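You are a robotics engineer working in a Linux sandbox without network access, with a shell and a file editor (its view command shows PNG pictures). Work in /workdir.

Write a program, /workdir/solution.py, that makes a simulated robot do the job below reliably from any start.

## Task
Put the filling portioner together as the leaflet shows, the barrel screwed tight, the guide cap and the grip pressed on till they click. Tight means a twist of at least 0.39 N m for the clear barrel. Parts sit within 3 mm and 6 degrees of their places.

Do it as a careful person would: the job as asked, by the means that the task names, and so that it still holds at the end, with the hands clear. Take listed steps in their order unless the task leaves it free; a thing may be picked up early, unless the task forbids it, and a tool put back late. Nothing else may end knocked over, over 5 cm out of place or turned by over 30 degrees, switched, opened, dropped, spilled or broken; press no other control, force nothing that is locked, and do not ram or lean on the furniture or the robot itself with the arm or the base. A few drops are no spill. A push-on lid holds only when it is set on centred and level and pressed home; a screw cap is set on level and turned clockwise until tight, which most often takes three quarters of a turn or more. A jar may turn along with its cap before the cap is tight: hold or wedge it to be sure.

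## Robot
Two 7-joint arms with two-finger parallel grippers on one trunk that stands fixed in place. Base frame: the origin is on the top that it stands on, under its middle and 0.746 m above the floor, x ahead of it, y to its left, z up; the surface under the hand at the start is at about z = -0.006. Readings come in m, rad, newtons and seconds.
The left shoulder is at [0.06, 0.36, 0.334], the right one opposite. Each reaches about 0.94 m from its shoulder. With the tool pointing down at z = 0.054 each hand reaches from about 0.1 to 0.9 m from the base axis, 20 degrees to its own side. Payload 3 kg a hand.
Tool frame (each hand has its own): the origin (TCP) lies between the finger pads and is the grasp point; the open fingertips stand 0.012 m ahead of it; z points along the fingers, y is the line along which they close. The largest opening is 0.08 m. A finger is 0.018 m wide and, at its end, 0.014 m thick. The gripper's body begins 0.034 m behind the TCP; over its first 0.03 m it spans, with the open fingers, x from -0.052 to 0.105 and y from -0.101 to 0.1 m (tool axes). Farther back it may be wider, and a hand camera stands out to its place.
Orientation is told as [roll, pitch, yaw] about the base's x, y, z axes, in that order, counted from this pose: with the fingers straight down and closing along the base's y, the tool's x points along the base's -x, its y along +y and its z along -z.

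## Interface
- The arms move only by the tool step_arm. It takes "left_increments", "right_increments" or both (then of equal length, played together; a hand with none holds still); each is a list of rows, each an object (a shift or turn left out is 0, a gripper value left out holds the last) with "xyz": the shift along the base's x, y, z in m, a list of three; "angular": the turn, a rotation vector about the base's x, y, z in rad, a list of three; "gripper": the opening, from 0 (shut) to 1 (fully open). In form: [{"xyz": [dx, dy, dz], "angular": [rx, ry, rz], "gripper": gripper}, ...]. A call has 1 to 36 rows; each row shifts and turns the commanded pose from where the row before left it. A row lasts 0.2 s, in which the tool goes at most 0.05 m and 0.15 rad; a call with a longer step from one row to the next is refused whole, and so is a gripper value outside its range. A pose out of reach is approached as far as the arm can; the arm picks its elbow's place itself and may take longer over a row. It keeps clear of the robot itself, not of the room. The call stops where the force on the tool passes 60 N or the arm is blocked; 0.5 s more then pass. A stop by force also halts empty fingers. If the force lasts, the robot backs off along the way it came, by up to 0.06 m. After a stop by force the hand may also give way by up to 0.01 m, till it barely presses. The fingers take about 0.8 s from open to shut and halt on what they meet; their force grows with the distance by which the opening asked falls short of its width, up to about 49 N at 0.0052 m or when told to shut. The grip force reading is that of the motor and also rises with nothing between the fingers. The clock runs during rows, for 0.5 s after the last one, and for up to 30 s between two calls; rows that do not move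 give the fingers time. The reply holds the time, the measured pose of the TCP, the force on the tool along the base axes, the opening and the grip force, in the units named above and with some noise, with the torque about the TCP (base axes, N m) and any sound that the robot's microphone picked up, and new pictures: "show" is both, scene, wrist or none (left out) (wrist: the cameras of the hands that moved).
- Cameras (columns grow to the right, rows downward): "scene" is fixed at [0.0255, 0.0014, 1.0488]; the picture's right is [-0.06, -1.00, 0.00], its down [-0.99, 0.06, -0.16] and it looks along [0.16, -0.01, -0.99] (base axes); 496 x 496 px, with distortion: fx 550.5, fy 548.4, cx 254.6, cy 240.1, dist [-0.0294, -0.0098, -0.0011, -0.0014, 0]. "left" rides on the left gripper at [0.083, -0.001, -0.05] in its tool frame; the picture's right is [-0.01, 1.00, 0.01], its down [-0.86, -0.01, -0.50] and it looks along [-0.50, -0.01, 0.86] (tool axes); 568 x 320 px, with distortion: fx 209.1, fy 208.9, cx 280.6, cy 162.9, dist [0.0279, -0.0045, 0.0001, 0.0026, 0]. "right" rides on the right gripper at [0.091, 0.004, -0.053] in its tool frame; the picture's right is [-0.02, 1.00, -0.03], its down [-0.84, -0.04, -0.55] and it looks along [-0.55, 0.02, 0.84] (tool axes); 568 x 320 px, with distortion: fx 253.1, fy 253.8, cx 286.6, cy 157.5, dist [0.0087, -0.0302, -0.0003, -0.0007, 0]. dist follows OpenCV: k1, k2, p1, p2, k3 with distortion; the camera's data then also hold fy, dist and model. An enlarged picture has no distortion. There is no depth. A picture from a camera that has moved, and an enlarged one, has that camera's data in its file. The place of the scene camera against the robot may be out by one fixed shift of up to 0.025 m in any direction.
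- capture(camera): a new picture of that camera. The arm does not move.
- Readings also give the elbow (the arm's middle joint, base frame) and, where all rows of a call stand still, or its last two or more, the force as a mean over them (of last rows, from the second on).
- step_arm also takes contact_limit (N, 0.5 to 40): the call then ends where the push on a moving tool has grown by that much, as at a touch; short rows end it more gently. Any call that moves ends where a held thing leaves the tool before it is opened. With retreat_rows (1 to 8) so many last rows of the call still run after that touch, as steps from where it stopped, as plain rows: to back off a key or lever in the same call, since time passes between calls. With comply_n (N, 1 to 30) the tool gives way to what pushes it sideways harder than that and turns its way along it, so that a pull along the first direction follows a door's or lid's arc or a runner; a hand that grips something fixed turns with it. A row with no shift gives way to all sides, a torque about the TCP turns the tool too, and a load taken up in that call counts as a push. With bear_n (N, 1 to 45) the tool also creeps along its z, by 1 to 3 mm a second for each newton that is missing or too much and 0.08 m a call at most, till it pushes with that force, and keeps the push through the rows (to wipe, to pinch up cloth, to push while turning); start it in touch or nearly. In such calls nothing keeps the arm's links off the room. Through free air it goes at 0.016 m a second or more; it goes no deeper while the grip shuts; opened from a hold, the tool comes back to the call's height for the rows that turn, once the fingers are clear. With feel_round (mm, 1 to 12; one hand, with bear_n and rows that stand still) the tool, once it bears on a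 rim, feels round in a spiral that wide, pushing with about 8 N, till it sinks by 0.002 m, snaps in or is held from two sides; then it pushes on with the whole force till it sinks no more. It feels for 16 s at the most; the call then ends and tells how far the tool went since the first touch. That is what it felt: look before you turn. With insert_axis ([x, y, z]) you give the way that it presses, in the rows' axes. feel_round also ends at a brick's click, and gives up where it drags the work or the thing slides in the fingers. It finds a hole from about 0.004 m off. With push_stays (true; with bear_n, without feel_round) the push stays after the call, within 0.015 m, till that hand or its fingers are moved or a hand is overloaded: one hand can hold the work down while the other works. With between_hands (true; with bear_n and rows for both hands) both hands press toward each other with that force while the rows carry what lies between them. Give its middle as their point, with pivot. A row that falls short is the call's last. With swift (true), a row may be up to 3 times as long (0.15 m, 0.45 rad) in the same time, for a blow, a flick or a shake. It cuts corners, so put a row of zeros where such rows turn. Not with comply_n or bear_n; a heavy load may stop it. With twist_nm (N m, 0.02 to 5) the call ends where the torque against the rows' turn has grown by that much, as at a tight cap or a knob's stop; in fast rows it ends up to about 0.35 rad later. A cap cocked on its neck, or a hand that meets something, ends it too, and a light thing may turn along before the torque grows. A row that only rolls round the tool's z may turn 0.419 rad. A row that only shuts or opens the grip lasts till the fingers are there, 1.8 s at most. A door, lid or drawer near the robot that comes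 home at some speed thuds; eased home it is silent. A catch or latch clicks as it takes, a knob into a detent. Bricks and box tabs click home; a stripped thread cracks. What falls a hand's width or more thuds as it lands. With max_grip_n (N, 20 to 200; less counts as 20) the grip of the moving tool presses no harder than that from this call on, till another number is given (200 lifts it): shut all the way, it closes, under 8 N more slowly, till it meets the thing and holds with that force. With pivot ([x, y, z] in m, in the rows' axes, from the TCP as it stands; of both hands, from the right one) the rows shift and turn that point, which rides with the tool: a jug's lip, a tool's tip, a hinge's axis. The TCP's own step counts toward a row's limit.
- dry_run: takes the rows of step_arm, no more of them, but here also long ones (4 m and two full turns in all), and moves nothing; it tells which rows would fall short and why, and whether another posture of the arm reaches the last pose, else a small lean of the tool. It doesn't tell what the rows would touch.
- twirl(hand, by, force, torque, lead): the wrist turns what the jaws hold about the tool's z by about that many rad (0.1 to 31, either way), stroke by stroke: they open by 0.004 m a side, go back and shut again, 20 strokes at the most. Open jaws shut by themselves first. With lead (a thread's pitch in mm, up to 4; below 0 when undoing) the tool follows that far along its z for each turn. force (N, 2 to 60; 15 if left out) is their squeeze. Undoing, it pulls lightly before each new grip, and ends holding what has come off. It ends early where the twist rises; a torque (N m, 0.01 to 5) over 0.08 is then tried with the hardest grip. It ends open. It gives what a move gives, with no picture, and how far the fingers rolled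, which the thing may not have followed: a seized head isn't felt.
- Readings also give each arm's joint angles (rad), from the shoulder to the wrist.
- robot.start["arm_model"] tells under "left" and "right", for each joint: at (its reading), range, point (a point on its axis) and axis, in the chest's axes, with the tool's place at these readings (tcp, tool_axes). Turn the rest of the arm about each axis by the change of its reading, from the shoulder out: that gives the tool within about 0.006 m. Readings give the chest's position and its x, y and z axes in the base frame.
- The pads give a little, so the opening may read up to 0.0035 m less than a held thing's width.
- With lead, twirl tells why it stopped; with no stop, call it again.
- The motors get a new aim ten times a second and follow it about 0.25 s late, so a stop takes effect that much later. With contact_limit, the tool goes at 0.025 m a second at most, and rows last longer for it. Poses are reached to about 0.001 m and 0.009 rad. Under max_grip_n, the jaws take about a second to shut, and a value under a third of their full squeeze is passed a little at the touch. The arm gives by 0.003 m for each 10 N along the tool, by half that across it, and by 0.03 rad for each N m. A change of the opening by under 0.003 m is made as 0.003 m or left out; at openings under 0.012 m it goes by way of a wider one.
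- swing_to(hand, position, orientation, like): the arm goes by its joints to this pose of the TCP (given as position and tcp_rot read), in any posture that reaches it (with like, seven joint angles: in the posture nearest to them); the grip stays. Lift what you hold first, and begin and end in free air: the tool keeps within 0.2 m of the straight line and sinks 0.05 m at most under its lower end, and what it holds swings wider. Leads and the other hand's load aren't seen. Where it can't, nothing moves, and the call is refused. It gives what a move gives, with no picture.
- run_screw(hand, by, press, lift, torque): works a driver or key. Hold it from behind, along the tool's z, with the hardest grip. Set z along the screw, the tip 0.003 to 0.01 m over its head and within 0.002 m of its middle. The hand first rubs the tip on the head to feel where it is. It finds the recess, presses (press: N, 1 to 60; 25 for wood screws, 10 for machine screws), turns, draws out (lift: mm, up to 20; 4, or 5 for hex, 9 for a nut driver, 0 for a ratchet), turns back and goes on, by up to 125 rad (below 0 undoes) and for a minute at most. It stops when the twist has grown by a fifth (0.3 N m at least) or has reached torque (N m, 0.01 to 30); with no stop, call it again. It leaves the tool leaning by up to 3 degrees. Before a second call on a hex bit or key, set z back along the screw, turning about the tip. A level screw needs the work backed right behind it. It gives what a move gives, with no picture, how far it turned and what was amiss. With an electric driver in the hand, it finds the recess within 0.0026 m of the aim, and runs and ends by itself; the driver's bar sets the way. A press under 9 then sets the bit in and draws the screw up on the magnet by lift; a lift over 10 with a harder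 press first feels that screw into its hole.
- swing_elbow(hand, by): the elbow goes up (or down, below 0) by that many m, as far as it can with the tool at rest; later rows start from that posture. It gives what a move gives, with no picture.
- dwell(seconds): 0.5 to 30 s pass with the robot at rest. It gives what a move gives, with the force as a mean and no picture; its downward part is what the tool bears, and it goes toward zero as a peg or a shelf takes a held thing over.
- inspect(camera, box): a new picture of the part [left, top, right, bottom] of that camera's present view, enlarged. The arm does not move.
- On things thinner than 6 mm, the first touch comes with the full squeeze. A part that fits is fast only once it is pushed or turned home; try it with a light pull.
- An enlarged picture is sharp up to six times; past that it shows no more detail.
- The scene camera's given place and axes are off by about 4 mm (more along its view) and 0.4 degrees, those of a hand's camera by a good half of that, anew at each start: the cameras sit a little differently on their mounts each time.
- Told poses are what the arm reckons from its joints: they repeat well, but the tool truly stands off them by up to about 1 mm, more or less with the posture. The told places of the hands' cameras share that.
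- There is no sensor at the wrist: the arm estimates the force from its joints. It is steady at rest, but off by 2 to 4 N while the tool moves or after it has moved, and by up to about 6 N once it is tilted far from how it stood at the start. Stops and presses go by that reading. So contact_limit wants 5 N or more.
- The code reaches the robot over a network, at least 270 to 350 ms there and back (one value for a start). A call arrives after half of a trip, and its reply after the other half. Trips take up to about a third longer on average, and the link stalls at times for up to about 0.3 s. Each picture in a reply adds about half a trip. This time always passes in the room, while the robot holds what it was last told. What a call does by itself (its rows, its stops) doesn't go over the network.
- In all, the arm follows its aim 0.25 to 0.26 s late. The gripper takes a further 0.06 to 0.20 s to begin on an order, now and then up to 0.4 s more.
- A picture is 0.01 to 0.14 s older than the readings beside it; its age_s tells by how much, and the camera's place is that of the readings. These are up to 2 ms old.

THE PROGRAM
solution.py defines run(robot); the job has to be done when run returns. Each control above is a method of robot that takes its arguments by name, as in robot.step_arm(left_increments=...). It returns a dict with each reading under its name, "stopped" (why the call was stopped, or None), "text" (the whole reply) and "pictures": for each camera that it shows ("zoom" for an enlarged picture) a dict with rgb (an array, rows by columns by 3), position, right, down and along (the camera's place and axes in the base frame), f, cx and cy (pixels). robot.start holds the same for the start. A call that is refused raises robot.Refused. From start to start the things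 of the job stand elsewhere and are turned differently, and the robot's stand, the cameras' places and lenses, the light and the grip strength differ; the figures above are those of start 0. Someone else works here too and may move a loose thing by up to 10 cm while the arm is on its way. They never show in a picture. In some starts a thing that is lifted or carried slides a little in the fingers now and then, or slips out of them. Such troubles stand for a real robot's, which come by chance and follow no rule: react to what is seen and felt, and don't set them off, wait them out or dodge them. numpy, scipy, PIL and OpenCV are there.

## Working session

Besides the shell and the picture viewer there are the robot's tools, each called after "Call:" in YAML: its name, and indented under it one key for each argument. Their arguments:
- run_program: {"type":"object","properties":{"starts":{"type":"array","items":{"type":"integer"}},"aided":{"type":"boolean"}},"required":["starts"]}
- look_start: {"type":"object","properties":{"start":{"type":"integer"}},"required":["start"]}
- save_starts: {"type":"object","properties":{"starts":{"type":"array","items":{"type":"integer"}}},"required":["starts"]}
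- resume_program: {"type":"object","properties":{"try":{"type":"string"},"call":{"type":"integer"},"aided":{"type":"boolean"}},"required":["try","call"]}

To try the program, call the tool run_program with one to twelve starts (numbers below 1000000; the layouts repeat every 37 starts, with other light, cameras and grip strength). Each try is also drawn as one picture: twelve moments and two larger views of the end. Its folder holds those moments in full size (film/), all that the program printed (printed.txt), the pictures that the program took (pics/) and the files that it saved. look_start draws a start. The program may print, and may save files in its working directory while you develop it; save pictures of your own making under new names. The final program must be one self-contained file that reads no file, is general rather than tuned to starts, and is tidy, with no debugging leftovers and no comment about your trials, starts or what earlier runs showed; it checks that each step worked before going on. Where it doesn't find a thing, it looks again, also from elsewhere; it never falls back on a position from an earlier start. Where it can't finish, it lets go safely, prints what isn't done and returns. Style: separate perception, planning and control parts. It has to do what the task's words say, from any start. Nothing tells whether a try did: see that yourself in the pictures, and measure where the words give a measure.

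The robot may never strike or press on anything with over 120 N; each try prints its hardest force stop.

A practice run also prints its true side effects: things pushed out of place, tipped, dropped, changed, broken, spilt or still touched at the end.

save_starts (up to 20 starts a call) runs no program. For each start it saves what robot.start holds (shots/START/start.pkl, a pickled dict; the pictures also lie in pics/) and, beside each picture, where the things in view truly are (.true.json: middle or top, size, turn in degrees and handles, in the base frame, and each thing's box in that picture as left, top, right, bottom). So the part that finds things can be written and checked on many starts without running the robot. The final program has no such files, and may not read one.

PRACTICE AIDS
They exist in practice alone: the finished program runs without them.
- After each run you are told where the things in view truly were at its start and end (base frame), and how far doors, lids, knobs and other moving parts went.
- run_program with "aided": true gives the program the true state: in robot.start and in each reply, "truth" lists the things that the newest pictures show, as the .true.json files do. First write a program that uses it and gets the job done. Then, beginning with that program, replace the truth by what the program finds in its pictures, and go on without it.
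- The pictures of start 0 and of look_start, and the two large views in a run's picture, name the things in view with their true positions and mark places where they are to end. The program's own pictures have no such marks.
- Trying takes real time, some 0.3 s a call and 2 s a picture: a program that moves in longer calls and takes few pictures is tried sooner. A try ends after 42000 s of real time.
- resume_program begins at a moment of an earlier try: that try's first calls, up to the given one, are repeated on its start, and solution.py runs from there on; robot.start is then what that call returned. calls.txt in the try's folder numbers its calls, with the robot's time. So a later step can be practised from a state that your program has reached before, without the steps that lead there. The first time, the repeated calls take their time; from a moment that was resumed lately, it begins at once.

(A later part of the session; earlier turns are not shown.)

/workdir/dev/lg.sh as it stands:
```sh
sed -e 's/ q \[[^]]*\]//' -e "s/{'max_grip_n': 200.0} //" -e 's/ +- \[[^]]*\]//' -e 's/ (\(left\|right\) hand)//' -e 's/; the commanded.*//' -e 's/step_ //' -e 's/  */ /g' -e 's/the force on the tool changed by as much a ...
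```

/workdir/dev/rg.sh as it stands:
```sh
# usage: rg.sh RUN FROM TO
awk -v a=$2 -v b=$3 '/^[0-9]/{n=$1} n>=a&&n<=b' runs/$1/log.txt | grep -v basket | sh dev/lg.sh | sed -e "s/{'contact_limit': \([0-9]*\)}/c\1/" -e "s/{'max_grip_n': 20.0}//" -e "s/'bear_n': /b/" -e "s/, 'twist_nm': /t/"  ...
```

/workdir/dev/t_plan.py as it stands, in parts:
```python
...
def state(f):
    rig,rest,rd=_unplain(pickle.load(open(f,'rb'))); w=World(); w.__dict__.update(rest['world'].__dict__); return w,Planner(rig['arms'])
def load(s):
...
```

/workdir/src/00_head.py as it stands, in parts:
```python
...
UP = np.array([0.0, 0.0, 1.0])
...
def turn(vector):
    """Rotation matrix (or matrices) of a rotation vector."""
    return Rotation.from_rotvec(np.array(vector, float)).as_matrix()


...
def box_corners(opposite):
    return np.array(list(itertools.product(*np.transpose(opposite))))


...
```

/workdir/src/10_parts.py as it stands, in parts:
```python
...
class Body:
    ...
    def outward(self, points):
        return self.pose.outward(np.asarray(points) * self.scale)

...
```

```bash
cd /workdir && sh dev/rg.sh 034_start28 176 216 130 | awk 'NR%1==0' | grep -v "gap 45.* 4[01].[0-9] *$" | head -30; echo; grep -n "bear_n" runs/034_start30/log.txt | head -1 | cut -c1-20; grep -n "^16[3-6]\b\|^ *16[3-6][ :.]" runs/034_start28/calls.txt | cut -c1-300
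```

```text
177 r 381.4 [382.4 259.5 128.9] [0. 0. 0.22] F [0.1,0.9,0.9] T -0.07 gap 61.6 0.0 
178 r 385.9 [381.3 258.1 124.2] [-0. 0.01 2.62] F [-0.2,2.3,5.0] T -0.1 gap 61.6 0.0 
179 r 387.8 [381.2 258.1 124.2] [-0. 0. 2.62] F [-2.2,-2.0,4.7] T -0.06 gap 46.0 41.1 
180 r 389.5 {b22} [381.7 259.3 124.1] [-0. 0. 2.6] F [-4.7,-6.9,23.3] T -0.07 gap 46.0 41.1 
181 r 397.2 {b22t0.4} [382.5 259.1 122.8] [0. 0. 0.23] F [-1.5,-3.7,21.2] T 0.04 gap 46.0 41.5 
182 r 398.6 [382.4 259.1 122.8] [0. 0. 0.23] F [1.3,1.4,9.8] T 0.02 gap 46.0 40.9 
183 r 400.5 [382.3 259. 122.8] [0. 0. 0.23] F [-0.7,-0.9,-0.4] T -0.02 gap 62.1 0.0 
184 r 404.9 [383. 259.8 124. ] [-0. 0. 2.61] F [-0.6,3.7,10.5] T -0.11 gap 62.1 0.0 
185 r 407.0 [382.7 259.3 124. ] [-0. 0. 2.61] F [-2.4,-0.1,11.3] T -0.13 gap 46.0 41.4 
186 r 408.5 {b22} [382.6 259.3 124. ] [0. 0. 2.58] F [-4.5,-5.7,23.9] T -0.05 gap 46.0 41.3 
187 r 416.1 {b22t0.4} [382. 259.7 122.3] [ 0. -0. 0.21] F [-5.5,-4.8,23.1] T 0.11 gap 46.0 40.8 
188 r 417.6 [381.9 259.5 122.3] [ 0. -0. 0.21] F [-2.8,0.6,11.9] T 0.12 gap 46.0 41.4 
189 r 419.3 [382. 259.5 122.3] [ 0. -0. 0.21] F [-0.9,-1.9,0.7] T 0.09 gap 61.9 0.0 
190 r 423.8 [383.2 260. 124. ] [-0. 0.01 2.62] F [1.9,3.3,12.3] T 0.03 gap 61.9 0.0 
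195 r 437.9 [381.3 260.1 122.5] [0. 0. 0.22] F [0.0,1.4,0.9] T -0.07 gap 62.4 0.1 
196 r 442.4 [382.7 259.9 123.8] [-0. 0. 2.62] F [0.6,2.0,11.8] T 0.05 gap 62.4 0.1 
197 r 444.4 [382.5 259.1 123.8] [-0. 0.01 2.62] F [0.1,1.2,11.5] T -0.05 gap 46.0 41.7 
198 r 445.8 {b22} [382.4 259. 123.7] [-0. 0.01 2.59] F [-3.1,-4.9,24.3] T 0.0 gap 46.0 40.8 
199 r 453.5 {b22t0.4} [380.2 261.8 122.6] [0. 0. 0.23] F [-6.7,1.2,20.0] T -0.01 gap 46.0 41.2 
200 r 454.9 [380.8 260.5 122.4] [0. 0. 0.22] F [-3.4,4.2,9.5] T -0.08 gap 46.0 41.3 
201 r 456.6 [380.8 260.5 122.4] [0. 0. 0.22] F [-2.1,-0.7,-0.1] T -0.04 gap 62.1 0.2 
202 r 461.1 [383.6 259.9 123.6] [-0. 0. 2.62] F [4.4,3.4,12.8] T -0.02 gap 62.1 0.0 
203 r 463.0 [383.3 259.5 123.6] [0. 0. 2.62] F [2.0,0.4,13.4] T -0.06 gap 46.0 40.2 
204 r 464.5 {b22} [383.3 259.5 123.6] [0. 0. 2.59] F [-0.8,-3.8,23.5] T 0.02 gap 46.0 40.5 
205 r 472.1 {b22t0.4} [381.2 261. 122.4] [0. 0. 0.23] F [-2.6,1.4,22.3] T 0.07 gap 46.0 41.3 
206 r 473.6 [381.3 260.2 122.4] [0. 0. 0.22] F [-0.3,6.1,8.6] T -0.02 gap 46.0 40.8 
207 r 475.3 [381.3 260.2 122.4] [0. 0. 0.22] F [0.2,1.1,-0.7] T -0.02 gap 61.9 0.1 
208 r 479.8 [383.2 259.7 123.8] [-0. -0. 2.62] F [1.9,4.2,13.5] T 0.05 gap 61.9 0.1 
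213 r 494.0 [381.7 259.7 122.3] [0. 0. 0.22] F [-1.1,-0.4,0.0] T -0.04 gap 62.4 0.1 
214 r 498.5 [383.2 261.7 123.5] [-0. 0. 2.62] F [0.4,1.7,12.7] T 0.11 gap 62.4 0.0 

170:160 step_ l 298.
163:163 340.5 s step_arm
164:164 341.9 s step_arm
165:165 343.6 s step_arm
166:166 348.1 s step_arm
```

```bash
cd /workdir && sh dev/rg.sh 034_start30 159 170 130; for r in runs/03[34]_start*; do echo -n "$r: "; grep -A3 "twist_nm" $r/log.txt | grep -v "bear_n\|^--" | awk '{for(i=1;i<=NF;i++) if($i=="F"){print $0}}' | python3 -c "
import sys,re
o=[]
for l in list(sys.stdin)[:9]:
    v=re.findall(r'\[([^\]]*)\]',l); o.append('%s/%s'%(v[0].split()[2][:5],v[2].split()[2]))
print(*o)"; done
```

```text
159 l 297.2 [ 303.7 -101.2 163.5] [0. 0. 0.79] F [0.0,-1.7,0.5] T -0.04 gap 51.6 34.3 
160 l 298.6 {b22} [ 303.7 -101.3 163.5] [0. 0. 0.76] F [-4.8,8.0,24.2] T -0.05 gap 51.6 34.5 
161 l 307.9 {b22t0.4} [ 304.6 -100.8 161.7] [ 0. 0. -1.61] F [-4.9,10.1,23.0] T 0.02 gap 51.6 34.3 
162 l 309.3 [ 304.6 -100.7 161.7] [ 0. -0. -1.61] F [-3.0,2.6,6.4] T 0.04 gap 51.6 34.0 
163 l 310.9 [ 304.5 -100.7 161.6] [ 0. -0. -1.61] F [-1.6,0.5,1.1] T 0.03 gap 66.7 0.0 
164 l 315.3 [ 304.4 -100.8 159.3] [-0. -0. 0.79] F [0.3,0.1,-0.8] T 0.01 gap 66.7 0.1 
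165 l 317.2 [ 304.6 -101. 159.3] [-0. 0. 0.78] F [0.4,0.0,-0.4] T -0.01 gap 51.6 33.8 
166 l 318.7 {b22} [ 304.6 -101. 159.3] [-0. -0. 0.76] F [-5.8,9.2,22.5] T -0.05 gap 51.6 33.7 
167 l 328.7 {b22t0.4} [ 304.3 -101.5 157.7] [-0.01 -0. -1.61] F [-4.2,8.2,21.0] T 0.1 gap 51.6 34.4 
168 l 330.2 [ 304.3 -101.5 157.7] [-0.01 -0. -1.61] F [-1.4,3.1,6.9] T 0.03 gap 51.6 33.8 
169 l 331.8 [ 304.3 -101.4 157.6] [-0.01 -0. -1.61] F [-0.8,-0.6,-0.4] T 0.03 gap 67.7 0.1 
170 l 336.2 [ 304.4 -101.5 155. ] [0. 0. 0.78] F [0.0,-1.5,0.3] T 0.07 gap 67.7 0.1 
runs/033_start22: 155.6/7.1 155.5/0.2 152.8/-0.6 150.9/7.7 150.8/-0.1 148.2/-0.9 146.5/8.9 146.4/-0.7 142.7/-0.6
runs/033_start26: 169./6.1 168.9/0.5 167.1/0.2 165.2/5.4 165.2/0.1 162.9/0.5 161.2/5.5 161.2/-0.3 159.3/1.6
runs/033_start36: 151.8/7.8 151.6/0.6 148.3/-0.4 146.9/7.0 146.8/0.1 144.2/-0.1 142.1/6.7 142./-0.9 139.2/0.6
runs/033_start8: 167.5/5.2 167.4/0.3 165.3/1.1 163.7/8.8 163.6/1.3 161.1/0.2 159.4/8.1 159.3/0.5 157.2/0.6
runs/034_start25: 167.5/4.2 167.4/0.4 166.6/-0.6 164.5/5.3 164.5/-0.9 161.8/0.3 161.3/6.5 161.2/-0.4 159.6/0.2
runs/034_start28: 143.9/9.5 143.8/0.1 137.8/0.9 136.5/10.2 136.4/0.8 130.2/0.7 129./12.0 128.9/0.9 124.2/5.0
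runs/034_start29: 
runs/034_start30: 161.7/6.4 161.6/1.1 159.3/-0.8 157.7/6.9 157.6/-0.4 155./0.3 153.1/6.9 153./0.8 151.2/0.9
runs/034_start33: 161.3/5.0 161.3/-1.1 158.9/-0.7 157.1/5.0 157./-0.8 154.6/-1.0 153.1/3.0 151.9/0.1 153.2/-0.7
runs/034_start76: 166.2/8.9 166.1/-0.2 162.2/-1.1 160.6/8.8 160.4/-0.6 157./0.3 155.6/8.5 155.5/1.3 152.3/-0.8
runs/034_start80: 148.4/1.6 147.5/1.0 149./1.2 148./1.0 148./1.2 147.8/0.6 146.1/2.1 146./0.8 144.8/0.4
runs/034_start81: 174.1/6.1 174./1.0 171.8/-1.7 163.9/9.1 163.8/-0.2 160.2/-1.8 158.7/7.1 158.6/-0.8 155.9/-2.9
runs/034_start83: 150.8/6.0 150.7/0.7 148.5/1.0 146.8/7.4 146.6/0.8 145.2/0.3 143.7/6.7 143.6/0.5 142./1.5
runs/034_start87: 164.5/8.7 164.4/3.7 161.6/3.1 159.8/8.6 159.6/2.4 157./2.2 155.6/8.3 155.5/1.8 151.3/0.2
runs/034_start91: 165.5/6.5 165.4/0.1 161.7/1.0 160.3/5.5 160.3/-1.9 157.2/-1.5 155.3/6.5 155.2/-1.8 152.7/-1.5
runs/034_start93: 154.9/2.5 154.8/-1.2 153.4/-0.8 151.9/4.3 151.9/-0.8 150.4/-1.1 148.8/4.9 148.8/0.1 146.4/-1.3
```

```bash
cd /workdir && sh dev/rg.sh 034_start28 255 324 150 | grep -v "gap 6[12].* 0.[0-9] *$" | awk 'NR<=8 || (NR>8 && NR%5==0)' | cut -c1-150; sh dev/rg.sh 034_start28 320 324 150
```

```text
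255 swing r 580.0 dq 0.04 [381.6 258.2 251. ] [-0. -0. -1.57] F [-2.2,-0.1,-1.4] T -0.04 gap 80.1 0.1 
 # measure stack clear barrel [ 1.94 2.39 -3.02 -5.18] tilt 0 sup 0.94 scale 0.9253 bottom 66.0 ERR [0.21 0.11 1.22] 0
 # measure stack clear barrel [-0.01 -0.31 -0.78 2.29] tilt 0 sup 0.92 scale 0.9274 bottom 65.1 ERR [ 0.2 -0.2 0.44] 0
261 r 589.3 [383.1 259.5 141.7] [-0. -0. -1.57] F [-1.5,-1.4,0.1] T -0.06 gap 45.8 40.6 
262 r 590.8 {b22} [383.6 261. 141.6] [-0. -0. -1.6] F [-2.7,-4.8,19.2] T -0.03 gap 45.8 40.9 
263 r 598.4 {b22t0.4} [383.6 261.6 140.3] [-0. 0. 2.31] F [-1.1,-3.8,22.7] T -0.01 gap 45.8 41.0 
264 r 599.9 [383.5 261.6 140.3] [-0. 0. 2.31] F [1.8,1.2,11.8] T -0.01 gap 45.8 41.0 
267 r 608.0 [383.2 257.9 133.6] [ 0.01 -0. -1.57] F [-1.1,-0.1,-0.3] T 0.02 gap 45.5 40.9 
 # MOVED steel nozzle [0.384,0.263,0.06] [0.387,0.26,0.06] 0
 # MOVED portioner stand [0.378,0.252,0.03] [0.378,0.256,0.03] 0
280 r 648.4 {b22} [383.3 260.8 120.7] [ 0. -0. -1.6] F [-3.4,-5.4,22.8] T -0.03 gap 46.0 40.8 
 # MOVED portioner stand [0.37,0.233,0.03] [0.377,0.224,0.03] 0
 # MOVED steel nozzle [0.383,0.231,0.06] [0.34,0.248,0.06] 0
 # MOVED portioner stand [0.307,0.223,0.03] [0.318,0.213,0.03] 0
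 # MOVED steel nozzle [0.326,0.217,0.06] [0.317,0.226,0.06] 0
296 r 696.5 {b35} [387.3 265.7 41.9] [-0.05 -0.04 -2.52] F [-0.1,-8.3,35.5] T 0.51 gap 0.0 28.9 
301 r 703.8 {b35} [388.3 266.2 41.9] [-0.05 -0.04 -2.72] F [2.9,-8.6,34.6] T 0.44 gap 0.0 29.1 
306 r 711.1 {b35} [388.1 266.6 42.1] [-0.05 -0.05 -2.92] F [2.0,-7.7,35.0] T 0.5 gap 0.0 29.6 
309 r 715.5 {b35} [385.8 267.2 12. ] [-0.04 -0.04 -3.04] F [-1.7,-8.9,32.4] T 0.51 gap 0.0 29.3 
 # MOVED portioner stand [0.3,0.261,0.03] [0.3,0.265,0.03] 0
317 r 727.2 {b35} [388.4 269.1 11.6] [-0.05 -0.04 2.93] F [0.8,-6.9,37.0] T 0.54 gap 0.0 29.4 
 # MOVED steel nozzle [0.307,0.281,0.06] [0.301,0.27,0.06] 0
320 r 731.8 [387.4 267.6 12.1] [-0.04 -0.04 2.83] F [2.4,1.4,17.2] T 0.34 gap 0.0 29.3 
 # MOVED portioner stand [0.298,0.278,0.03] [0.292,0.269,0.03] 0
 # MOVED steel nozzle [0.307,0.281,0.06] [0.301,0.27,0.06] 0
321 r 734.0 [387.7 267.5 12.1] [-0.04 -0.04 2.83] F [0.4,1.2,-0.5] T -0.02 gap 61.9 0.1 
322 r 736.9 [384.7 264.5 240.9] [-0.03 -0.01 2.83] F [0.5,-0.2,-0.3] T 0.05 gap 61.9 0.0 
323 r 738.0 [387.3 267. 250.5] [-0.03 -0.04 2.83] F [-1.4,0.0,-0.2] T -0.06 gap 61.9 0.1 
 # measure seat clear barrel [0.99 3.51 2.21 0. ] tilt 0 sup 0.11 scale 0.9274 bottom 59.7 ERR [84.18 -6.69 -0.77] 0
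 # TROUBLE 324 the clear barrel isn't seen on the portioner ['persist','screw_on','leave_stack','check_seat']
```

```bash
cd /workdir && sh dev/rg.sh 034_start28 280 295 190 | grep -v MOVED; echo; sh dev/rg.sh 034_start29 107 116 260 | grep -v "measure"; grep -B1 "TROUBLE" runs/034_start29/log.txt | grep -v "TROUBLE\|^--" | sh dev/lg.sh | cut -c1-220 | sed -n 2,5p
```

```text
280 r 648.4 {b22} [383.3 260.8 120.7] [ 0. -0. -1.6] F [-3.4,-5.4,22.8] T -0.03 gap 46.0 40.8 
281 r 656.0 {b22t0.4} [385.4 263.1 119.3] [-0. -0. 2.33] F [0.2,2.4,22.5] T 0.29 gap 46.0 41.0 
282 r 657.5 [384.9 261.8 119.4] [-0. -0. 2.32] F [0.7,3.2,11.0] T -0.04 gap 46.0 40.8 
283 r 659.8 [384.9 261.6 119.4] [-0. -0. 2.32] F [-0.3,0.1,1.9] T -0.04 gap 62.1 0.1 
284 r 664.2 [382.7 264.8 119.5] [ 0.01 0. -1.58] F [-2.9,4.4,11.6] T -0.09 gap 62.1 0.1 
285 r 666.1 [383.4 263.8 119.5] [ 0.01 0.01 -1.57] F [-2.3,0.5,11.8] T 0.09 gap 0.0 29.5 
286 r 667.6 {b22} [383.6 263.8 119.4] [ 0.01 0.01 -1.6 ] F [-5.1,-4.5,21.2] T 0.12 gap 0.0 29.5 
287 r 676.9 {b22t0.4} [386.5 263.5 118.8] [ 0.01 -0.01 2.32] F [1.4,-4.6,23.1] T 0.21 gap 0.0 29.1 
288 r 678.4 [385.7 262.5 118.9] [ 0.02 -0.01 2.31] F [5.3,0.6,10.3] T 0.06 gap 0.0 28.9 
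289 r 680.5 [385.2 262.9 118.5] [ 0.02 -0.01 2.31] F [-0.2,0.1,-0.3] T -0.02 gap 62.1 0.1 
290 r 685.0 [383.2 261.6 112.5] [-0.01 0.01 -1.57] F [0.4,0.5,1.0] T -0.08 gap 62.1 0.1 
291 r 686.7 [383.3 261.6 112.9] [-0.01 0.01 -1.57] F [-0.1,0.2,0.4] T -0.1 gap 0.0 29.3 
292 r 688.1 {b22} [383.3 261.7 95.2] [-0.01 0.01 -1.6 ] F [1.0,-0.9,0.4] T -0.02 gap 0.0 29.2 
293 r 692.0 {b22t0.4} [385.4 263.2 44.7] [-0.03 -0.01 -2.41] F [-0.1,-0.6,1.4] T -0.01 gap 0.0 28.8 stopped in row 13: twist
294 r 693.4 {b35} [386.1 265.7 43. ] [-0.04 -0.03 -2.45] F [-1.7,-7.2,29.6] T 0.42 gap 0.0 29.8 
295 r 694.9 {b35} [386.6 266. 42.4] [-0.05 -0.04 -2.48] F [0.3,-8.1,32.9] T 0.54 gap 0.0 29.2 

108 swing r 227.6 dq 0.04 [261.9 188. 274.4] [0.06 0.15 1.41] F [-1.5,0.4,-2.6] T -0.06 gap 62.6 0.0 
109 swing r 230.2 dq 0.05 [322.7 302.9 118. ] [-0. 0.4 1.6] F [-0.2,0.2,-1.7] T 0.14 gap 62.6 0.1 
110 r 231.4 [322.8 302.9 118.2] [-0. 0.4 1.6] F [-0.2,0.2,-1.6] T 0.14 gap 67.6 0.1 
112 r 233.5 [323.6 278. 54.1] [-0. 0.4 1.58] F [-0.4,0.3,-0.9] T 0.07 gap 67.6 0.0 
114 r 236.2 c10 [323.8 273. 43.2] [-0.01 0.4 1.57] F [0.1,1.8,-0.4] T 0.09 gap 67.6 0.3 stopped in row 6: touch
 # TROUBLE 114 the right hand was held up ['persist','fetch','pick','go']
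115 dwell r 238.0 {'seconds': 1.0} [323.7 273. 43.2] [-0.01 0.4 1.57] F [0.7,1.8,-0.3] T 0.08 gap 67.6 0.4 
116 r 239.2 [323.7 273. 43.2] [-0.01 0.4 1.57] F [0.6,1.7,-0.5] T 0.09 gap 67.6 0.2 
167 r 361.9 {'contact_limit': 10} [323.2 267.4 42.5] [ 0. -0.2 -1.56] F [-0.7, 1.3, -0.2] T -0.02 gap 67.6 0.1 stopped in row 5: touch
222 l 493.4 {'contact_limit': 10} [321.9 261. 33.4] [ 0.22 0. -1.55] F [0.1, -0.5, 1.4] T 0.09 gap 68.0 0.3 stopped in row 7: touch
273 r 610.9 {'contact_limit': 10} [321.4 262.1 33.1] [ 0.22 0. -1.55] F [0.0, 1.6, 0.7] T -0.04 gap 67.6 0.2 stopped in row 7: touch
325 l 732.1 {'contact_limit': 10} [322. 260.8 33.3] [ 0.22 -0. -1.55] F [-1.3, -0.3, 1.0] T -0.02 gap 68.0 0.1 stopped in row 7: touch
```

```bash
cd /workdir && sed -n '/^class Surroundings/,$p' src/30_survey.py; ls runs/034_start29/state* | head -12 | tr '\n' ' '
```

```text
class Surroundings:
    """All that is neither the robot nor a part: the walls, and a map of how high things stand on the table.

    Space is free where some picture shows the table through it. With no pictures, little is taken to be free.
    """

    CORNER = np.array([-0.25, -1.1])
    CELLS = (192, 384)
    CELL = 0.006
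    LAYER = 0.01
    TALLEST = 0.32
    LEAFLET = np.array([0.192, 0.418, 0.264])

    def __init__(self, overviews=(), level=0.0, bodies=()):
        self.level = level
        self.places = self.CORNER + self.CELL * np.dstack(np.indices(self.CELLS))
        if overviews:
            bare = self._bare_table(overviews, bodies)
            outline = np.r_[self.places[ndimage.binary_opening(bare, iterations=2)], [(-0.05, 0.5), (-0.05, -0.5)]]
        else:
            outline = box_corners([(-0.05, -0.52), (0.68, 0.52)])
        sides = ConvexHull(outline).equations
        self.walls = sides[sides[:, 0] > -0.35]
        self.on_table = np.all(self.places @ sides[:, :2].T + sides[:, 2] < -2 * self.CELL, -1)
        x, y = self.places.transpose(2, 0, 1)
        self.on_table &= ~on_plate(x, y, 15 * MM) & ~ndimage.binary_dilation(under_robot(x, y), iterations=6)
        if overviews:
            self.heights = np.minimum(self._carve(overviews, self.on_table & ~bare), self._leaflet(bare))
        else:
            self.heights = self.TALLEST * (self.places[..., 0] > 0.3)
        self.field = self._distance_field()

    def _spread(self, view, mask, height=0.0):
        """A mask of a picture, laid on the map's cells at some height over the table."""
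        cell_to_ray = np.c_[self.CELL * np.eye(3)[:, [1, 0]], np.r_[self.CORNER, self.level + height] - view.camera.p]
        lens = np.array([[view.f, 0, view.centre[0]], [0, view.f, view.centre[1]], [0, 0, 1]])
        return cv2.warpPerspective(np.uint8(mask), lens @ view.camera.R.T @ cell_to_ray, self.CELLS[::-1],
                                   flags=cv2.INTER_NEAREST | cv2.WARP_INVERSE_MAP) > 0

    def _bare_table(self, overviews, bodies):
        """The cells that are seen to be table, or that only a known part hides."""
        seen, behind_part, behind_other = np.zeros((3, *self.CELLS), bool)
        pieces = [body.outward(piece) for body in bodies for piece in body.shape.pieces]
        for overview in overviews:
            parts = overview.draw(pieces, grow=3) & ~overview.blind
            seen |= self._spread(overview.view, overview.table)
            behind_part |= self._spread(overview.view, parts)
            behind_other |= self._spread(overview.view, ~parts & ~overview.blind)
        under_part = np.zeros(self.CELLS, np.uint8)
        for piece in pieces:
            cv2.fillConvexPoly(under_part, cv2.convexHull(np.int32((piece[:, :2] - self.CORNER)[:, ::-1] / self.CELL + 0.5)), 1)
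        return seen | behind_part & ~behind_other | ndimage.binary_dilation(under_part, iterations=2)

    def _carve(self, overviews, taken):
        """Carving leaves a pointed roof on a flat top; on small things that roof is cut off."""
        heights = np.zeros(self.CELLS)
        taken = ndimage.binary_opening(ndimage.binary_closing(taken) & (self.places[..., 0] > 0.06), np.ones((3, 3)))
        things, count = ndimage.label(taken)
        for height in np.arange(self.LAYER, self.TALLEST + 1e-6, self.LAYER):
            heights[taken] = height
            through = np.any([self._spread(overview.view, overview.table, height) for overview in overviews], 0)
            taken &= ndimage.binary_closing(~through)
        for thing in (things == k + 1 for k in range(count)):
            if np.ptp(self.places[thing], axis=0).max() < 0.22:
                heights[thing] = np.percentile(heights[thing], 35)
        return heights

    def _leaflet(self, bare):
        """A bound on the heights: the leaflet's front slopes back, which no picture from above can show."""
        best, bound = 1.5, np.full(self.CELLS, np.inf)
        near = self.CELL * (np.dstack(np.indices((61, 101))) - (30, 50))
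        for yaw, scale in itertools.product(np.linspace(-0.3, 0.3, 21), np.linspace(0.91, 1.09, 7)):
            depth, width, height = scale * self.LEAFLET
            axes = turn(yaw * UP)[:2, :2]
            x, y = (near @ axes).transpose(2, 0, 1)
            outside = np.maximum(-x - depth / 2, abs(y) - width / 2)
            rim, foot = ((x < 0) & (abs(outside - middle) < 0.007) for middle in (0.007, -0.007))
            score = 1 + cv2.filter2D(np.float32(bare), -1, rim / rim.sum() - foot / foot.sum())
            if score.max() > best:
                best = score.max()
                x, y = ((self.places - self.places.reshape(-1, 2)[score.argmax()]) @ axes).transpose(2, 0, 1)
                tent = np.clip(1 + (x + 0.008) / (depth / 2), 0, 1.08) * height
                bound = np.where((x > -depth / 2 - 0.01) & (abs(y) < width / 2 + 0.02), tent, np.inf)
        return bound

    def _distance_field(self):
        layers = np.arange(0, self.TALLEST + 0.15, self.LAYER, dtype=np.float32)
        squares = np.ones((len(layers), *self.CELLS), np.float32)
        for k, height in enumerate(layers[layers <= self.heights.max() + self.LAYER / 2]):
            free = np.uint8(self.heights <= max(height - self.LAYER / 2, 0))
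            beside = np.maximum(cv2.distanceTransform(free, cv2.DIST_L2, 5).clip(0, 200) - 0.5, 0) * self.CELL
            squares[k:] = np.minimum(squares[k:], beside ** 2 + (layers[k:, None, None] - height) ** 2)
        return np.sqrt(squares)

    def to_walls(self, points):
        return -np.max(points[..., :2] @ self.walls[:, :2].T + self.walls[:, 2], -1)

    def to_clutter(self, points):
        cells = np.concatenate([(points[..., 2:] - self.level) / self.LAYER, (points[..., :2] - self.CORNER) / self.CELL], -1)
        return ndimage.map_coordinates(self.field, np.moveaxis(cells, -1, 0), order=1, mode="nearest")
runs/034_start29/state107.pkl runs/034_start29/state151.pkl runs/034_start29/state204.pkl runs/034_start29/state259.pkl runs/034_start29/state310.pkl runs/034_start29/state362.pkl runs/034_start29/state4.pkl runs/034_start29/state415.pkl runs/034_start29/state44.pkl runs/034_start29/state468.pkl runs/034_start29/state526.pkl runs/034_start29/state578.pkl 
```

```bash
cd /workdir && cat > dev/mapview.py <<'E'
# usage: mapview.py state x y [half]  -> tmp/map.png
import sys; A=sys.argv[1:]
exec(open('/workdir/dev/diag.py').read())
w,P=state(A[0]); c=np.array(A[1:3],float); half=float(A[3]) if A[3:] else 0.12; S=w.surroundings; k=250/half
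def px(p): return tuple(np.int32(250-(np.asarray(p)[:2]-c)[::-1]*k))
im=np.full((500,500,3),40,np.uint8)
for p,h in zip(S.places.reshape(-1,2),S.heights.ravel()):
    if h>0 and abs(p-c).max()<half: cv2.rectangle(im,px(p-.003),px(p+.003),(0,int(min(255,80+h*2500)),0),-1)
for b in w.bodies:
    for pc in b.shape.pieces: cv2.polylines(im,[cv2.convexHull(np.array([px(p) for p in b.outward(pc)]))],True,(255,255,255))
f=sorted(glob.glob(os.path.dirname(A[0])+'/c0*.pkl'))[17]
for n,t in pickle.load(open(f,'rb'))['truth'].items():
    if 'block' in n or 'basket' in n:
        print(t); R=turn(np.radians(t['yaw'] if 'yaw' in t else t['turn'])*UP)
        cv2.polylines(im,[cv2.convexHull(np.array([px(t['centre']+R@p) for p in box_corners([-np.array(t['size'])/2,np.array(t['size'])/2])]))],True,(0,0,255))
cv2.imwrite('tmp/map.png',im)
E
python3 dev/mapview.py runs/034_start29/state107.pkl 0.36 0.26 && python3 - <<'E'
import cv2,glob,pickle,numpy as np
ims=[cv2.imread('tmp/map.png')]
fs=sorted(glob.glob('runs/034_start29/c0*left.pkl'))
a=[cv2.resize(pickle.load(open(f,'rb'))['rgb'][:,:,::-1],(444,250)) for f in (fs[0],fs[4],fs[-3],fs[-2])]
cv2.imwrite('tmp/m2.png',np.hstack([ims[0],np.vstack(a[:2]),np.vstack(a[2:])]))
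E
```

```text
Traceback (most recent call last):
  File "/workdir/dev/mapview.py", line 11, in <module>
    f=sorted(glob.glob(os.path.dirname(A[0])+'/c0*.pkl'))[17]
      ~~~~~~~~~~~~~~~~~~~~~~~~~~~~~~~~~~~~~~~~~~~~~~~~~~~^^^^
IndexError: list index out of range
```

View /workdir/tmp/m2.png

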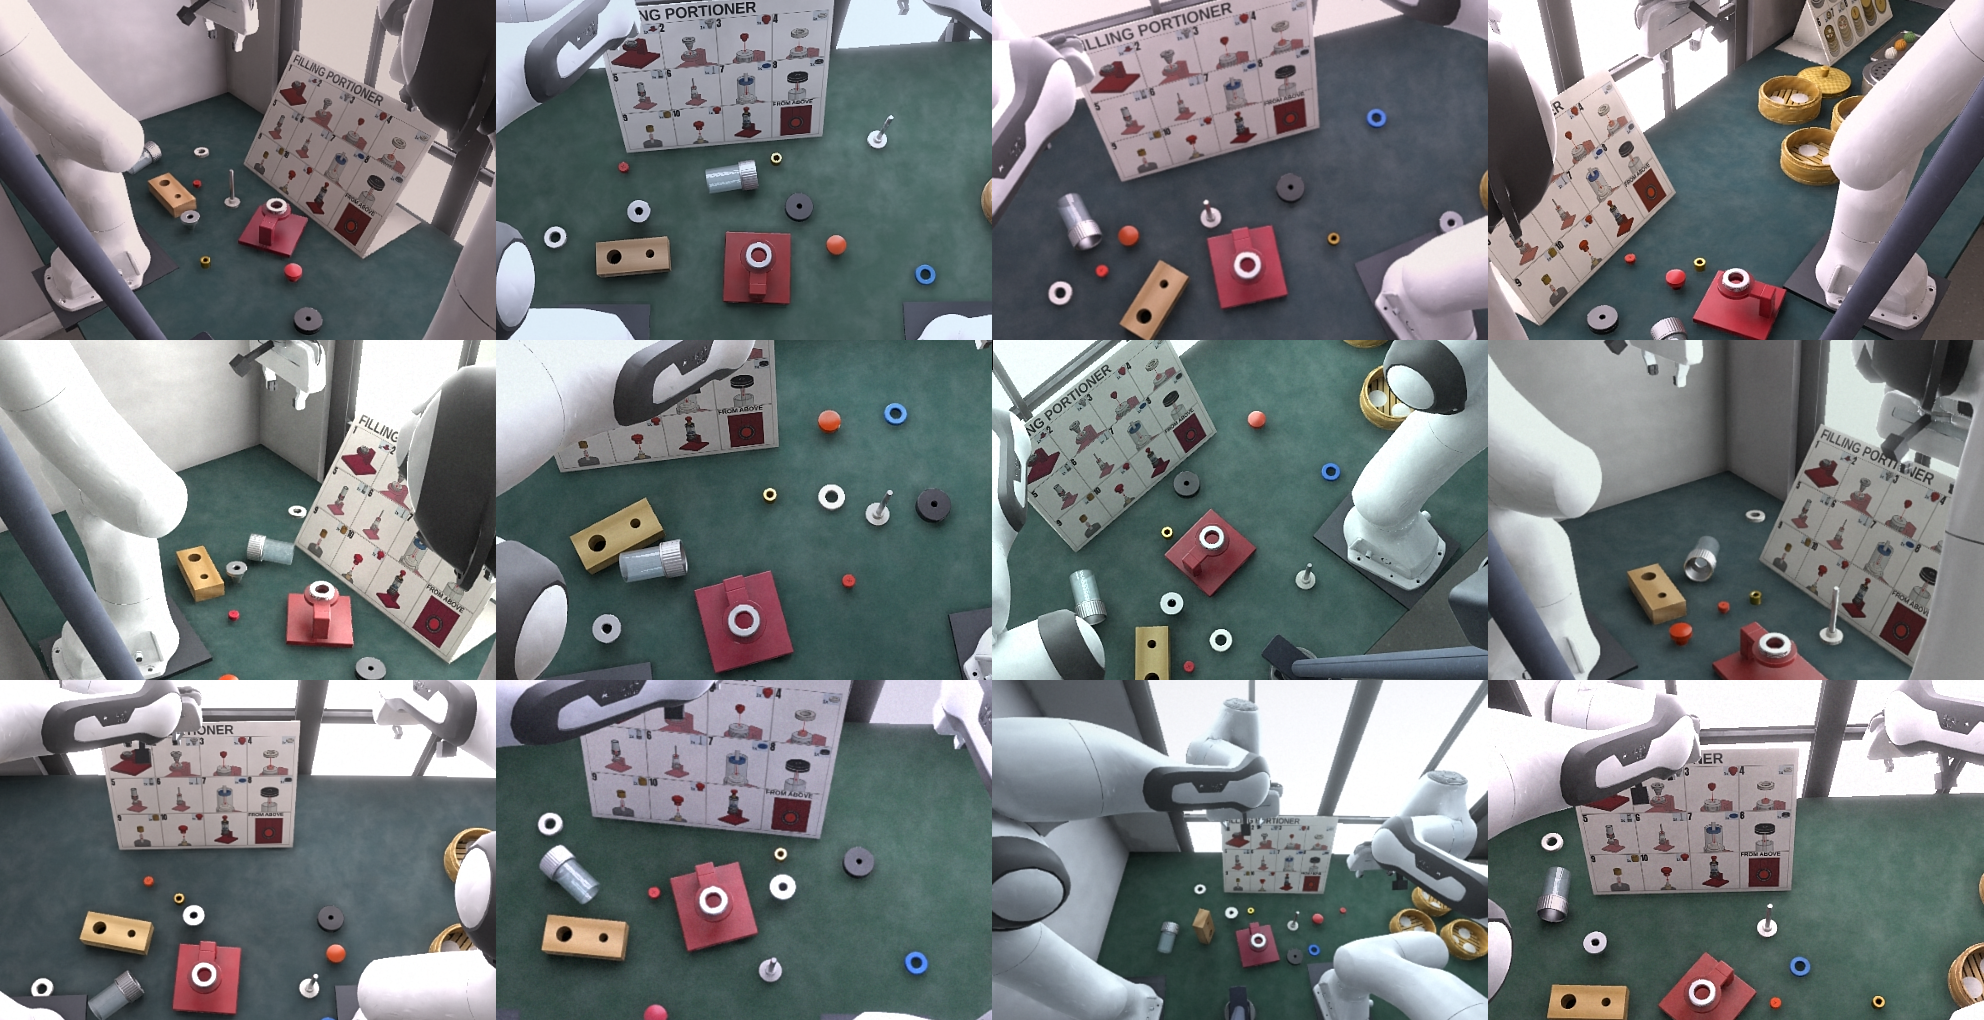

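```bash
cd /workdir && sed -i "s|'/c0\*.pkl'))\[17\]|'/c0*.pkl'))[-1]|" dev/mapview.py && python3 dev/mapview.py runs/034_start29/state107.pkl 0.36 0.26
```

```text
{'name': 'drying block', 'centre': [0.385, 0.287, 0.011], 'size': [0.148, 0.068, 0.036], 'yaw': -70.0, 'tilt': 0, 'foot_top_z': [-0.007, 0.029]}
{'name': 'small bamboo basket', 'centre': [0.317, -0.494, 0.019], 'size': [0.162, 0.162, 0.051], 'yaw': -65.0, 'tilt': 0, 'foot_top_z': [-0.007, 0.044]}
{'name': 'woven basket lid', 'centre': [0.511, -0.758, 0.02], 'size': [0.15, 0.15, 0.055], 'yaw': -88.0, 'tilt': 0, 'foot_top_z': [-0.007, 0.048]}
```

View /workdir/tmp/map.png

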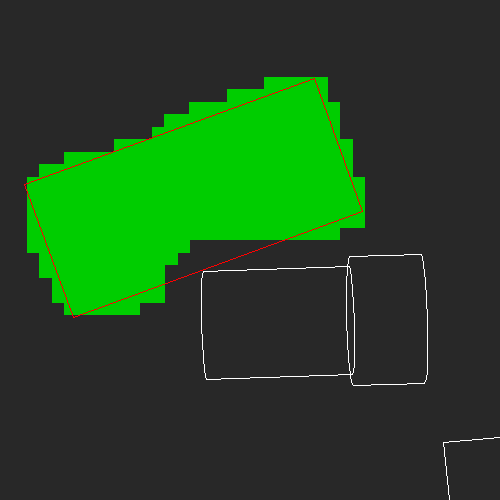

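```bash
cd /workdir && sh dev/rg.sh 034_start83 345 370 150 | grep -v "MARK\|portioner stand"| awk 'NR<9 || NR>13'; echo ...; sh dev/rg.sh 034_start83 850 856 150; echo; grep -B1 "TROUBLE" runs/034_start91/log.txt | grep -v "^--" | sed -e 's/approached as far as the arm can//' | sh dev/lg.sh | cut -c1-250
```

```text
345 r 674.5 [341.1 -24. 235.9] [-0. -0.6 -2.36] F [1.6,-0.9,0.5] T 0.06 gap 33.7 65.8 
 # measure held red piston grip [ 0.01 -0.02 -0.03 -0.47] tilt 0 sup 0.97 scale 0.9340 bottom 209.9 ERR [0.45 0.19 0.84] 0
 # measure stack brass portion sleeve [ 0.61 0.42 0.81 -4.14] tilt 0 sup 0.85 scale 0.9299 bottom 168.1 ERR [-0.13 -0.18 -2.49] 1
348 r 677.5 [341.6 -23.2 229.8] [-0. -0.6 -2.36] F [0.0,-0.6,-0.2] T 0.27 gap 33.7 66.2 
349 r 680.0 c8 [342. -23.2 215. ] [-0. -0.6 -2.36] F [1.9,-0.4,1.7] T 0.19 gap 33.7 65.9 stopped in row 8: touch
 # LOWER -0.1
350 r 681.3 [341.9 -23.2 215. ] [-0. -0.6 -2.36] F [2.0,-0.2,0.9] T 0.19 gap 51.7 0.1 
351 r 683.0 [341.9 -23.1 297.3] [-0. -0.6 -2.36] F [3.4,-1.7,0.1] T -0.04 gap 51.7 0.1 
356 r 693.4 [337.5 -26.9 275.1] [0. 0. 0.53] F [1.6,0.5,-0.1] T 0.13 gap 0.0 48.8 
 # measure stack red piston grip [-0.16 0. -0.03 2.67] tilt 0 sup 0.69 scale 0.9330 bottom 188.6 ERR [ 0.56 -0.27 0.52] 1
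358 r 695.5 [338.6 -27.1 265.2] [0. 0. 0.53] F [2.2,0.2,-0.7] T 0.06 gap 0.0 49.1 
359 r 699.9 c8 [338.7 -27. 230.3] [0. 0. 0.53] F [1.4,-1.6,-0.3] T 0.04 gap 0.0 49.3 stopped in row 17: touch
 # LOWER -0.2
360 r 701.4 [338.8 -26.9 230.3] [0. 0. 0.53] F [0.9,-2.4,4.1] T 0.07 gap 0.0 49.2 
361 r 702.8 [338.8 -26.8 230.3] [0. 0. 0.53] F [-0.4,-4.0,8.7] T 0.08 gap 0.0 49.2 
362 r 704.3 [338.8 -26.8 230.2] [0. 0. 0.53] F [-1.6,-5.4,13.5] T 0.08 gap 0.0 48.9 
363 r 705.7 [338.8 -26.8 230.2] [0. 0. 0.53] F [-2.7,-6.8,18.1] T 0.04 gap 0.0 48.5 
364 r 707.1 [338.9 -26.7 230.2] [0. 0. 0.53] F [-3.8,-8.2,23.1] T 0.08 gap 0.0 49.1 
365 r 708.6 [338.9 -26.7 230.1] [0. 0. 0.53] F [-4.9,-9.5,27.7] T 0.1 gap 0.0 48.8 
366 r 710.0 [338.9 -26.7 230.1] [0. 0. 0.53] F [-6.1,-11.0,32.6] T 0.1 gap 0.0 48.7 
367 r 711.5 [339. -26.6 230.1] [0. 0. 0.53] F [-7.1,-12.2,37.2] T 0.08 gap 0.0 48.5 
368 r 713.0 [339.2 -26.5 229.5] [0. 0. 0.53] F [-6.4,-10.7,41.5] T 0.06 gap 0.0 49.2 
369 r 714.5 [339.2 -26.5 229.5] [0. 0. 0.53] F [-7.8,-12.0,46.4] T 0.06 gap 0.0 49.0 
370 r 715.9 [339. -26.4 229.3] [0. 0. 0.53] F [-9.3,-13.3,52.3] T 0.04 gap 0.0 48.9 
 # TROUBLE 370 the red piston grip doesn't click ['run','_p','persist','press_home']
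...
850 l 1631.6 [337.8 -28.4 274.2] [ 0. -0. 2.1] F [0.9,-0.9,0.5] T 0.04 gap 0.0 44.7 
 # measure stack red piston grip [ 0.15 0.21 -0.32 -1.03] tilt 0 sup 0.73 scale 0.9345 bottom 186.0 ERR [-1.56 0.78 -0. ] 0
852 l 1633.7 [337.3 -27.1 263.1] [ 0. -0. 2.1] F [0.3,-1.6,0.6] T 0.01 gap 0.0 44.5 
853 l 1638.1 c8 [337.7 -27.4 228.1] [0. 0. 2.1] F [0.5,-1.1,0.1] T 0.01 gap 0.0 44.0 stopped in row 17: touch
 # LOWER 0.0
854 l 1640.0 [337.6 -27. 334.2] [0. 0. 2.1] F [0.2,-1.5,-0.7] T -0.1 gap 0.0 43.7 
 # measure seat red piston grip [ 0.41 -0.34 1.86 0. ] tilt 0 sup 1.00 scale 0.9345 bottom 186.5 ERR [-1.14 0.44 0.46] 0
 # END cpu 132

 # measure loose red valve [-0.1 0.03 0.2 0.74] tilt 0 sup 0.13 scale 1.0186 bottom 1.6 ERR [-28.51 62.74 3.73] 54
 # TROUBLE 70 the red valve isn't seen where it should be ['persist', 'fetch', 'pick', 'measure']
174 l 360.6 [402.4 536. 89.7] [ 0. -0. 0.53] F [1.1, -1.6, 0.3] T -0.04 gap 29.8 0.0 stopped in row 4: the held thing left the tool
 # TROUBLE 174 the left hand was held up ['fetch', 'pick', 'withdraw', 'go']
358 l 757.6 [392. -82.8 200.7] [ 0. -0. -2.62] F [0.7, -1.2, -1.6] T 0.05 gap 0.0 33.1 stopped in row 5: the held thing left the tool
 # TROUBLE 358 the left hand was held up ['fetch', 'pick', 'withdraw', 'go']
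461 l 980.3 [ 53.6 -212.9 51.2] [-0.01 -0.59 -1.56] F [0.7, 0.0, -0.7] T 0.16 gap 18.5 0.1 stopped in row 3: the held thing left the tool
 # TROUBLE 461 the left hand was held up ['fetch', 'pick', 'withdraw', 'go']
518 r 1101.9 {'contact_limit': 10} [ 51.7 -236.1 17.3] [0. 0.9 1.57] F [-1.0, 1.9, -0.8] T -0.15 gap 57.0 0.1 right hand out of reach, : row 1 (row 1: the arm would meet the robot's body; short by 0.003 m and 0.0 rad) 
 # TROUBLE 518 the right hand was held up ['persist', 'fetch', 'pick', 'go']
578 r 1231.4 [ 52.7 -201.1 54. ] [-0. -0.59 -1.56] F [-0.6, 1.9, 0.8] T -0.1 gap 57.0 0.1 right hand out of reach, : row 1 (row 1: the arm would meet the robot's body; short by 0.012 m and 0.0 rad) 
 # TROUBLE 578 the right hand was held up ['persist', 'fetch', 'pick', 'go']
 # measure seat blue piston ring [0. 0. 0. 0.] tilt 0 sup 0.00 scale 1.0308 bottom 117.1 ERR [ 0.08 -0.73 0.71] 0
 # TROUBLE 644 the blue piston ring isn't seen on the portioner ['persist', 'fetch', 'seat', 'check_seat']
```

```bash
cd /workdir && grep -B1 "TROUBLE" runs/034_start83/log.txt | grep -v "^--\|TROUBLE" | sh dev/lg.sh | cut -c1-110; grep "snap" runs/034_start83/log.txt | sh dev/lg.sh | cut -c1-150;  grep "TRUTH.*\(cap\|sleeve\|grip\|piston \[\)" runs/034_start83/log.txt | uniq | cut -c1-110; for r in runs/03[34]_start*; do grep -h "snap" $r/log.txt | sed -e 's/.* F \(\[[^]]*\]\).*/\1/' | tr -d ' ' | tr '\n' ' '; echo -n "| "; done
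```

```text
370 r 715.9 [339. -26.4 229.3] [0. 0. 0.53] F [-9.3, -13.3, 52.3] T 0.04 gap 0.0 48.9 
427 l 820.6 [338.8 -29.7 229. ] [ 0.01 -0. -1.83] F [-9.5, 12.3, 51.8] T 0.08 gap 0.0 50.5 
481 r 925.5 [339.1 -25.9 228.8] [-0. 0. -2.88] F [-8.2, -8.9, 48.6] T 0.09 gap 0.0 51.1 
537 l 1031.3 [338.5 -28.7 228.8] [-0.01 -0. 0.53] F [-9.8, 12.3, 51.4] T -0.07 gap 0.0 47.8 
591 l 1135.3 [337.5 -28.6 228.6] [0. 0. 2.62] F [-8.8, 13.0, 52.6] T -0.07 gap 0.0 45.1 
645 r 1238.9 [339.2 -27.1 229. ] [ 0.01 0. -0.79] F [-8.1, -9.3, 49.7] T 0.18 gap 0.0 49.9 
698 r 1335.9 [339.5 -26.4 229.1] [-0. 0. 1.83] F [-7.4, -13.8, 49.5] T 0.26 gap 0.0 50.7 
754 l 1440.8 [339.4 -29.4 228.7] [-0. -0. -0.79] F [-10.2, 8.5, 51.8] T -0.05 gap 0.0 50.4 
809 r 1545.7 [338.8 -26.7 228.9] [ 0. 0. -2.09] F [-9.3, -10.1, 52.7] T -0.15 gap 0.0 47.8 
285 r 576.1 [338.2 -28.6 179.6] [ 0. 0. -0.] F [-5.0, -7.7, 27.7] T 0.09 gap 15.8 2.1 heard: snap 
810 dwell r 1547.5 {'seconds': 1.0} [338.8 -27. 228.1] [ 0. 0. -2.09] F [-9.4, -9.0, 52.9] T -0.11 gap 0.0 47.6 heard: snap 
  # TRUTH piston [[0.338, -0.028, 0.147], 44.0, 0, [0.097, 0.197]]
  # TRUTH black guide cap [[0.338, -0.028, 0.161], 101.0, 0, [0.154, 0.169]]
  # TRUTH black guide cap [[0.338, -0.028, 0.16], 101.0, 0, [0.152, 0.167]]
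  # TRUTH brass portion sleeve [[0.338, -0.028, 0.181], -157.0, 1, [0.173, 0.19]]
  # TRUTH brass portion sleeve [[0.338, -0.027, 0.179], -157.0, 1, [0.171, 0.188]]
  # TRUTH red piston grip [[0.338, -0.027, 0.203], 55.0, 1, [0.187, 0.218]]
  # TRUTH red piston grip [[0.338, -0.027, 0.202], 55.0, 0, [0.187, 0.217]]
  # TRUTH red piston grip [[0.338, -0.028, 0.202], 61.0, 0, [0.187, 0.217]]
  # TRUTH red piston grip [[0.338, -0.027, 0.202], 65.0, 0, [0.187, 0.217]]
  # TRUTH red piston grip [[0.338, -0.028, 0.202], 60.0, 0, [0.187, 0.217]]
  # TRUTH red piston grip [[0.338, -0.028, 0.202], 58.0, 0, [0.187, 0.217]]
  # TRUTH red piston grip [[0.338, -0.028, 0.202], 54.0, 0, [0.187, 0.217]]
  # TRUTH red piston grip [[0.338, -0.027, 0.202], 50.0, 0, [0.187, 0.217]]
  # TRUTH red piston grip [[0.338, -0.028, 0.202], 47.0, 0, [0.187, 0.217]]
  # TRUTH red piston grip [[0.339, -0.028, 0.201], 47.0, 0, [0.186, 0.216]]
[-4.2,6.5,25.6] | [-0.2,1.8,7.2] [0.1,7.9,38.2] | [0.0,-5.1,15.5] [-5.5,-11.6,42.6] | [-1.6,4.1,13.9] [1.5,-0.7,-1.2] | [-6.4,-13.5,37.2] [-3.2,-6.8,24.8] | | | [-1.6,0.7,2.6] [-1.2,2.7,15.4] | [0.9,0.7,0.0] [-7.9,-7.0,41.8] | [0.0,2.2,0.7] [-4.6,-8.7,39.7] | [-4.3,-4.1,26.8] [-9.1,-3.2,25.5] | [-3.3,-16.4,39.7] [0.9,-5.6,20.9] | [-5.0,-7.7,27.7] [-9.4,-9.0,52.9] | [-2.0,0.4,13.3] [-0.8,-2.1,8.5] | [-3.0,5.5,19.8] [1.1,-1.1,-0.1] | [1.1,0.0,-0.9] [-0.6,-1.2,11.3] | 
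```

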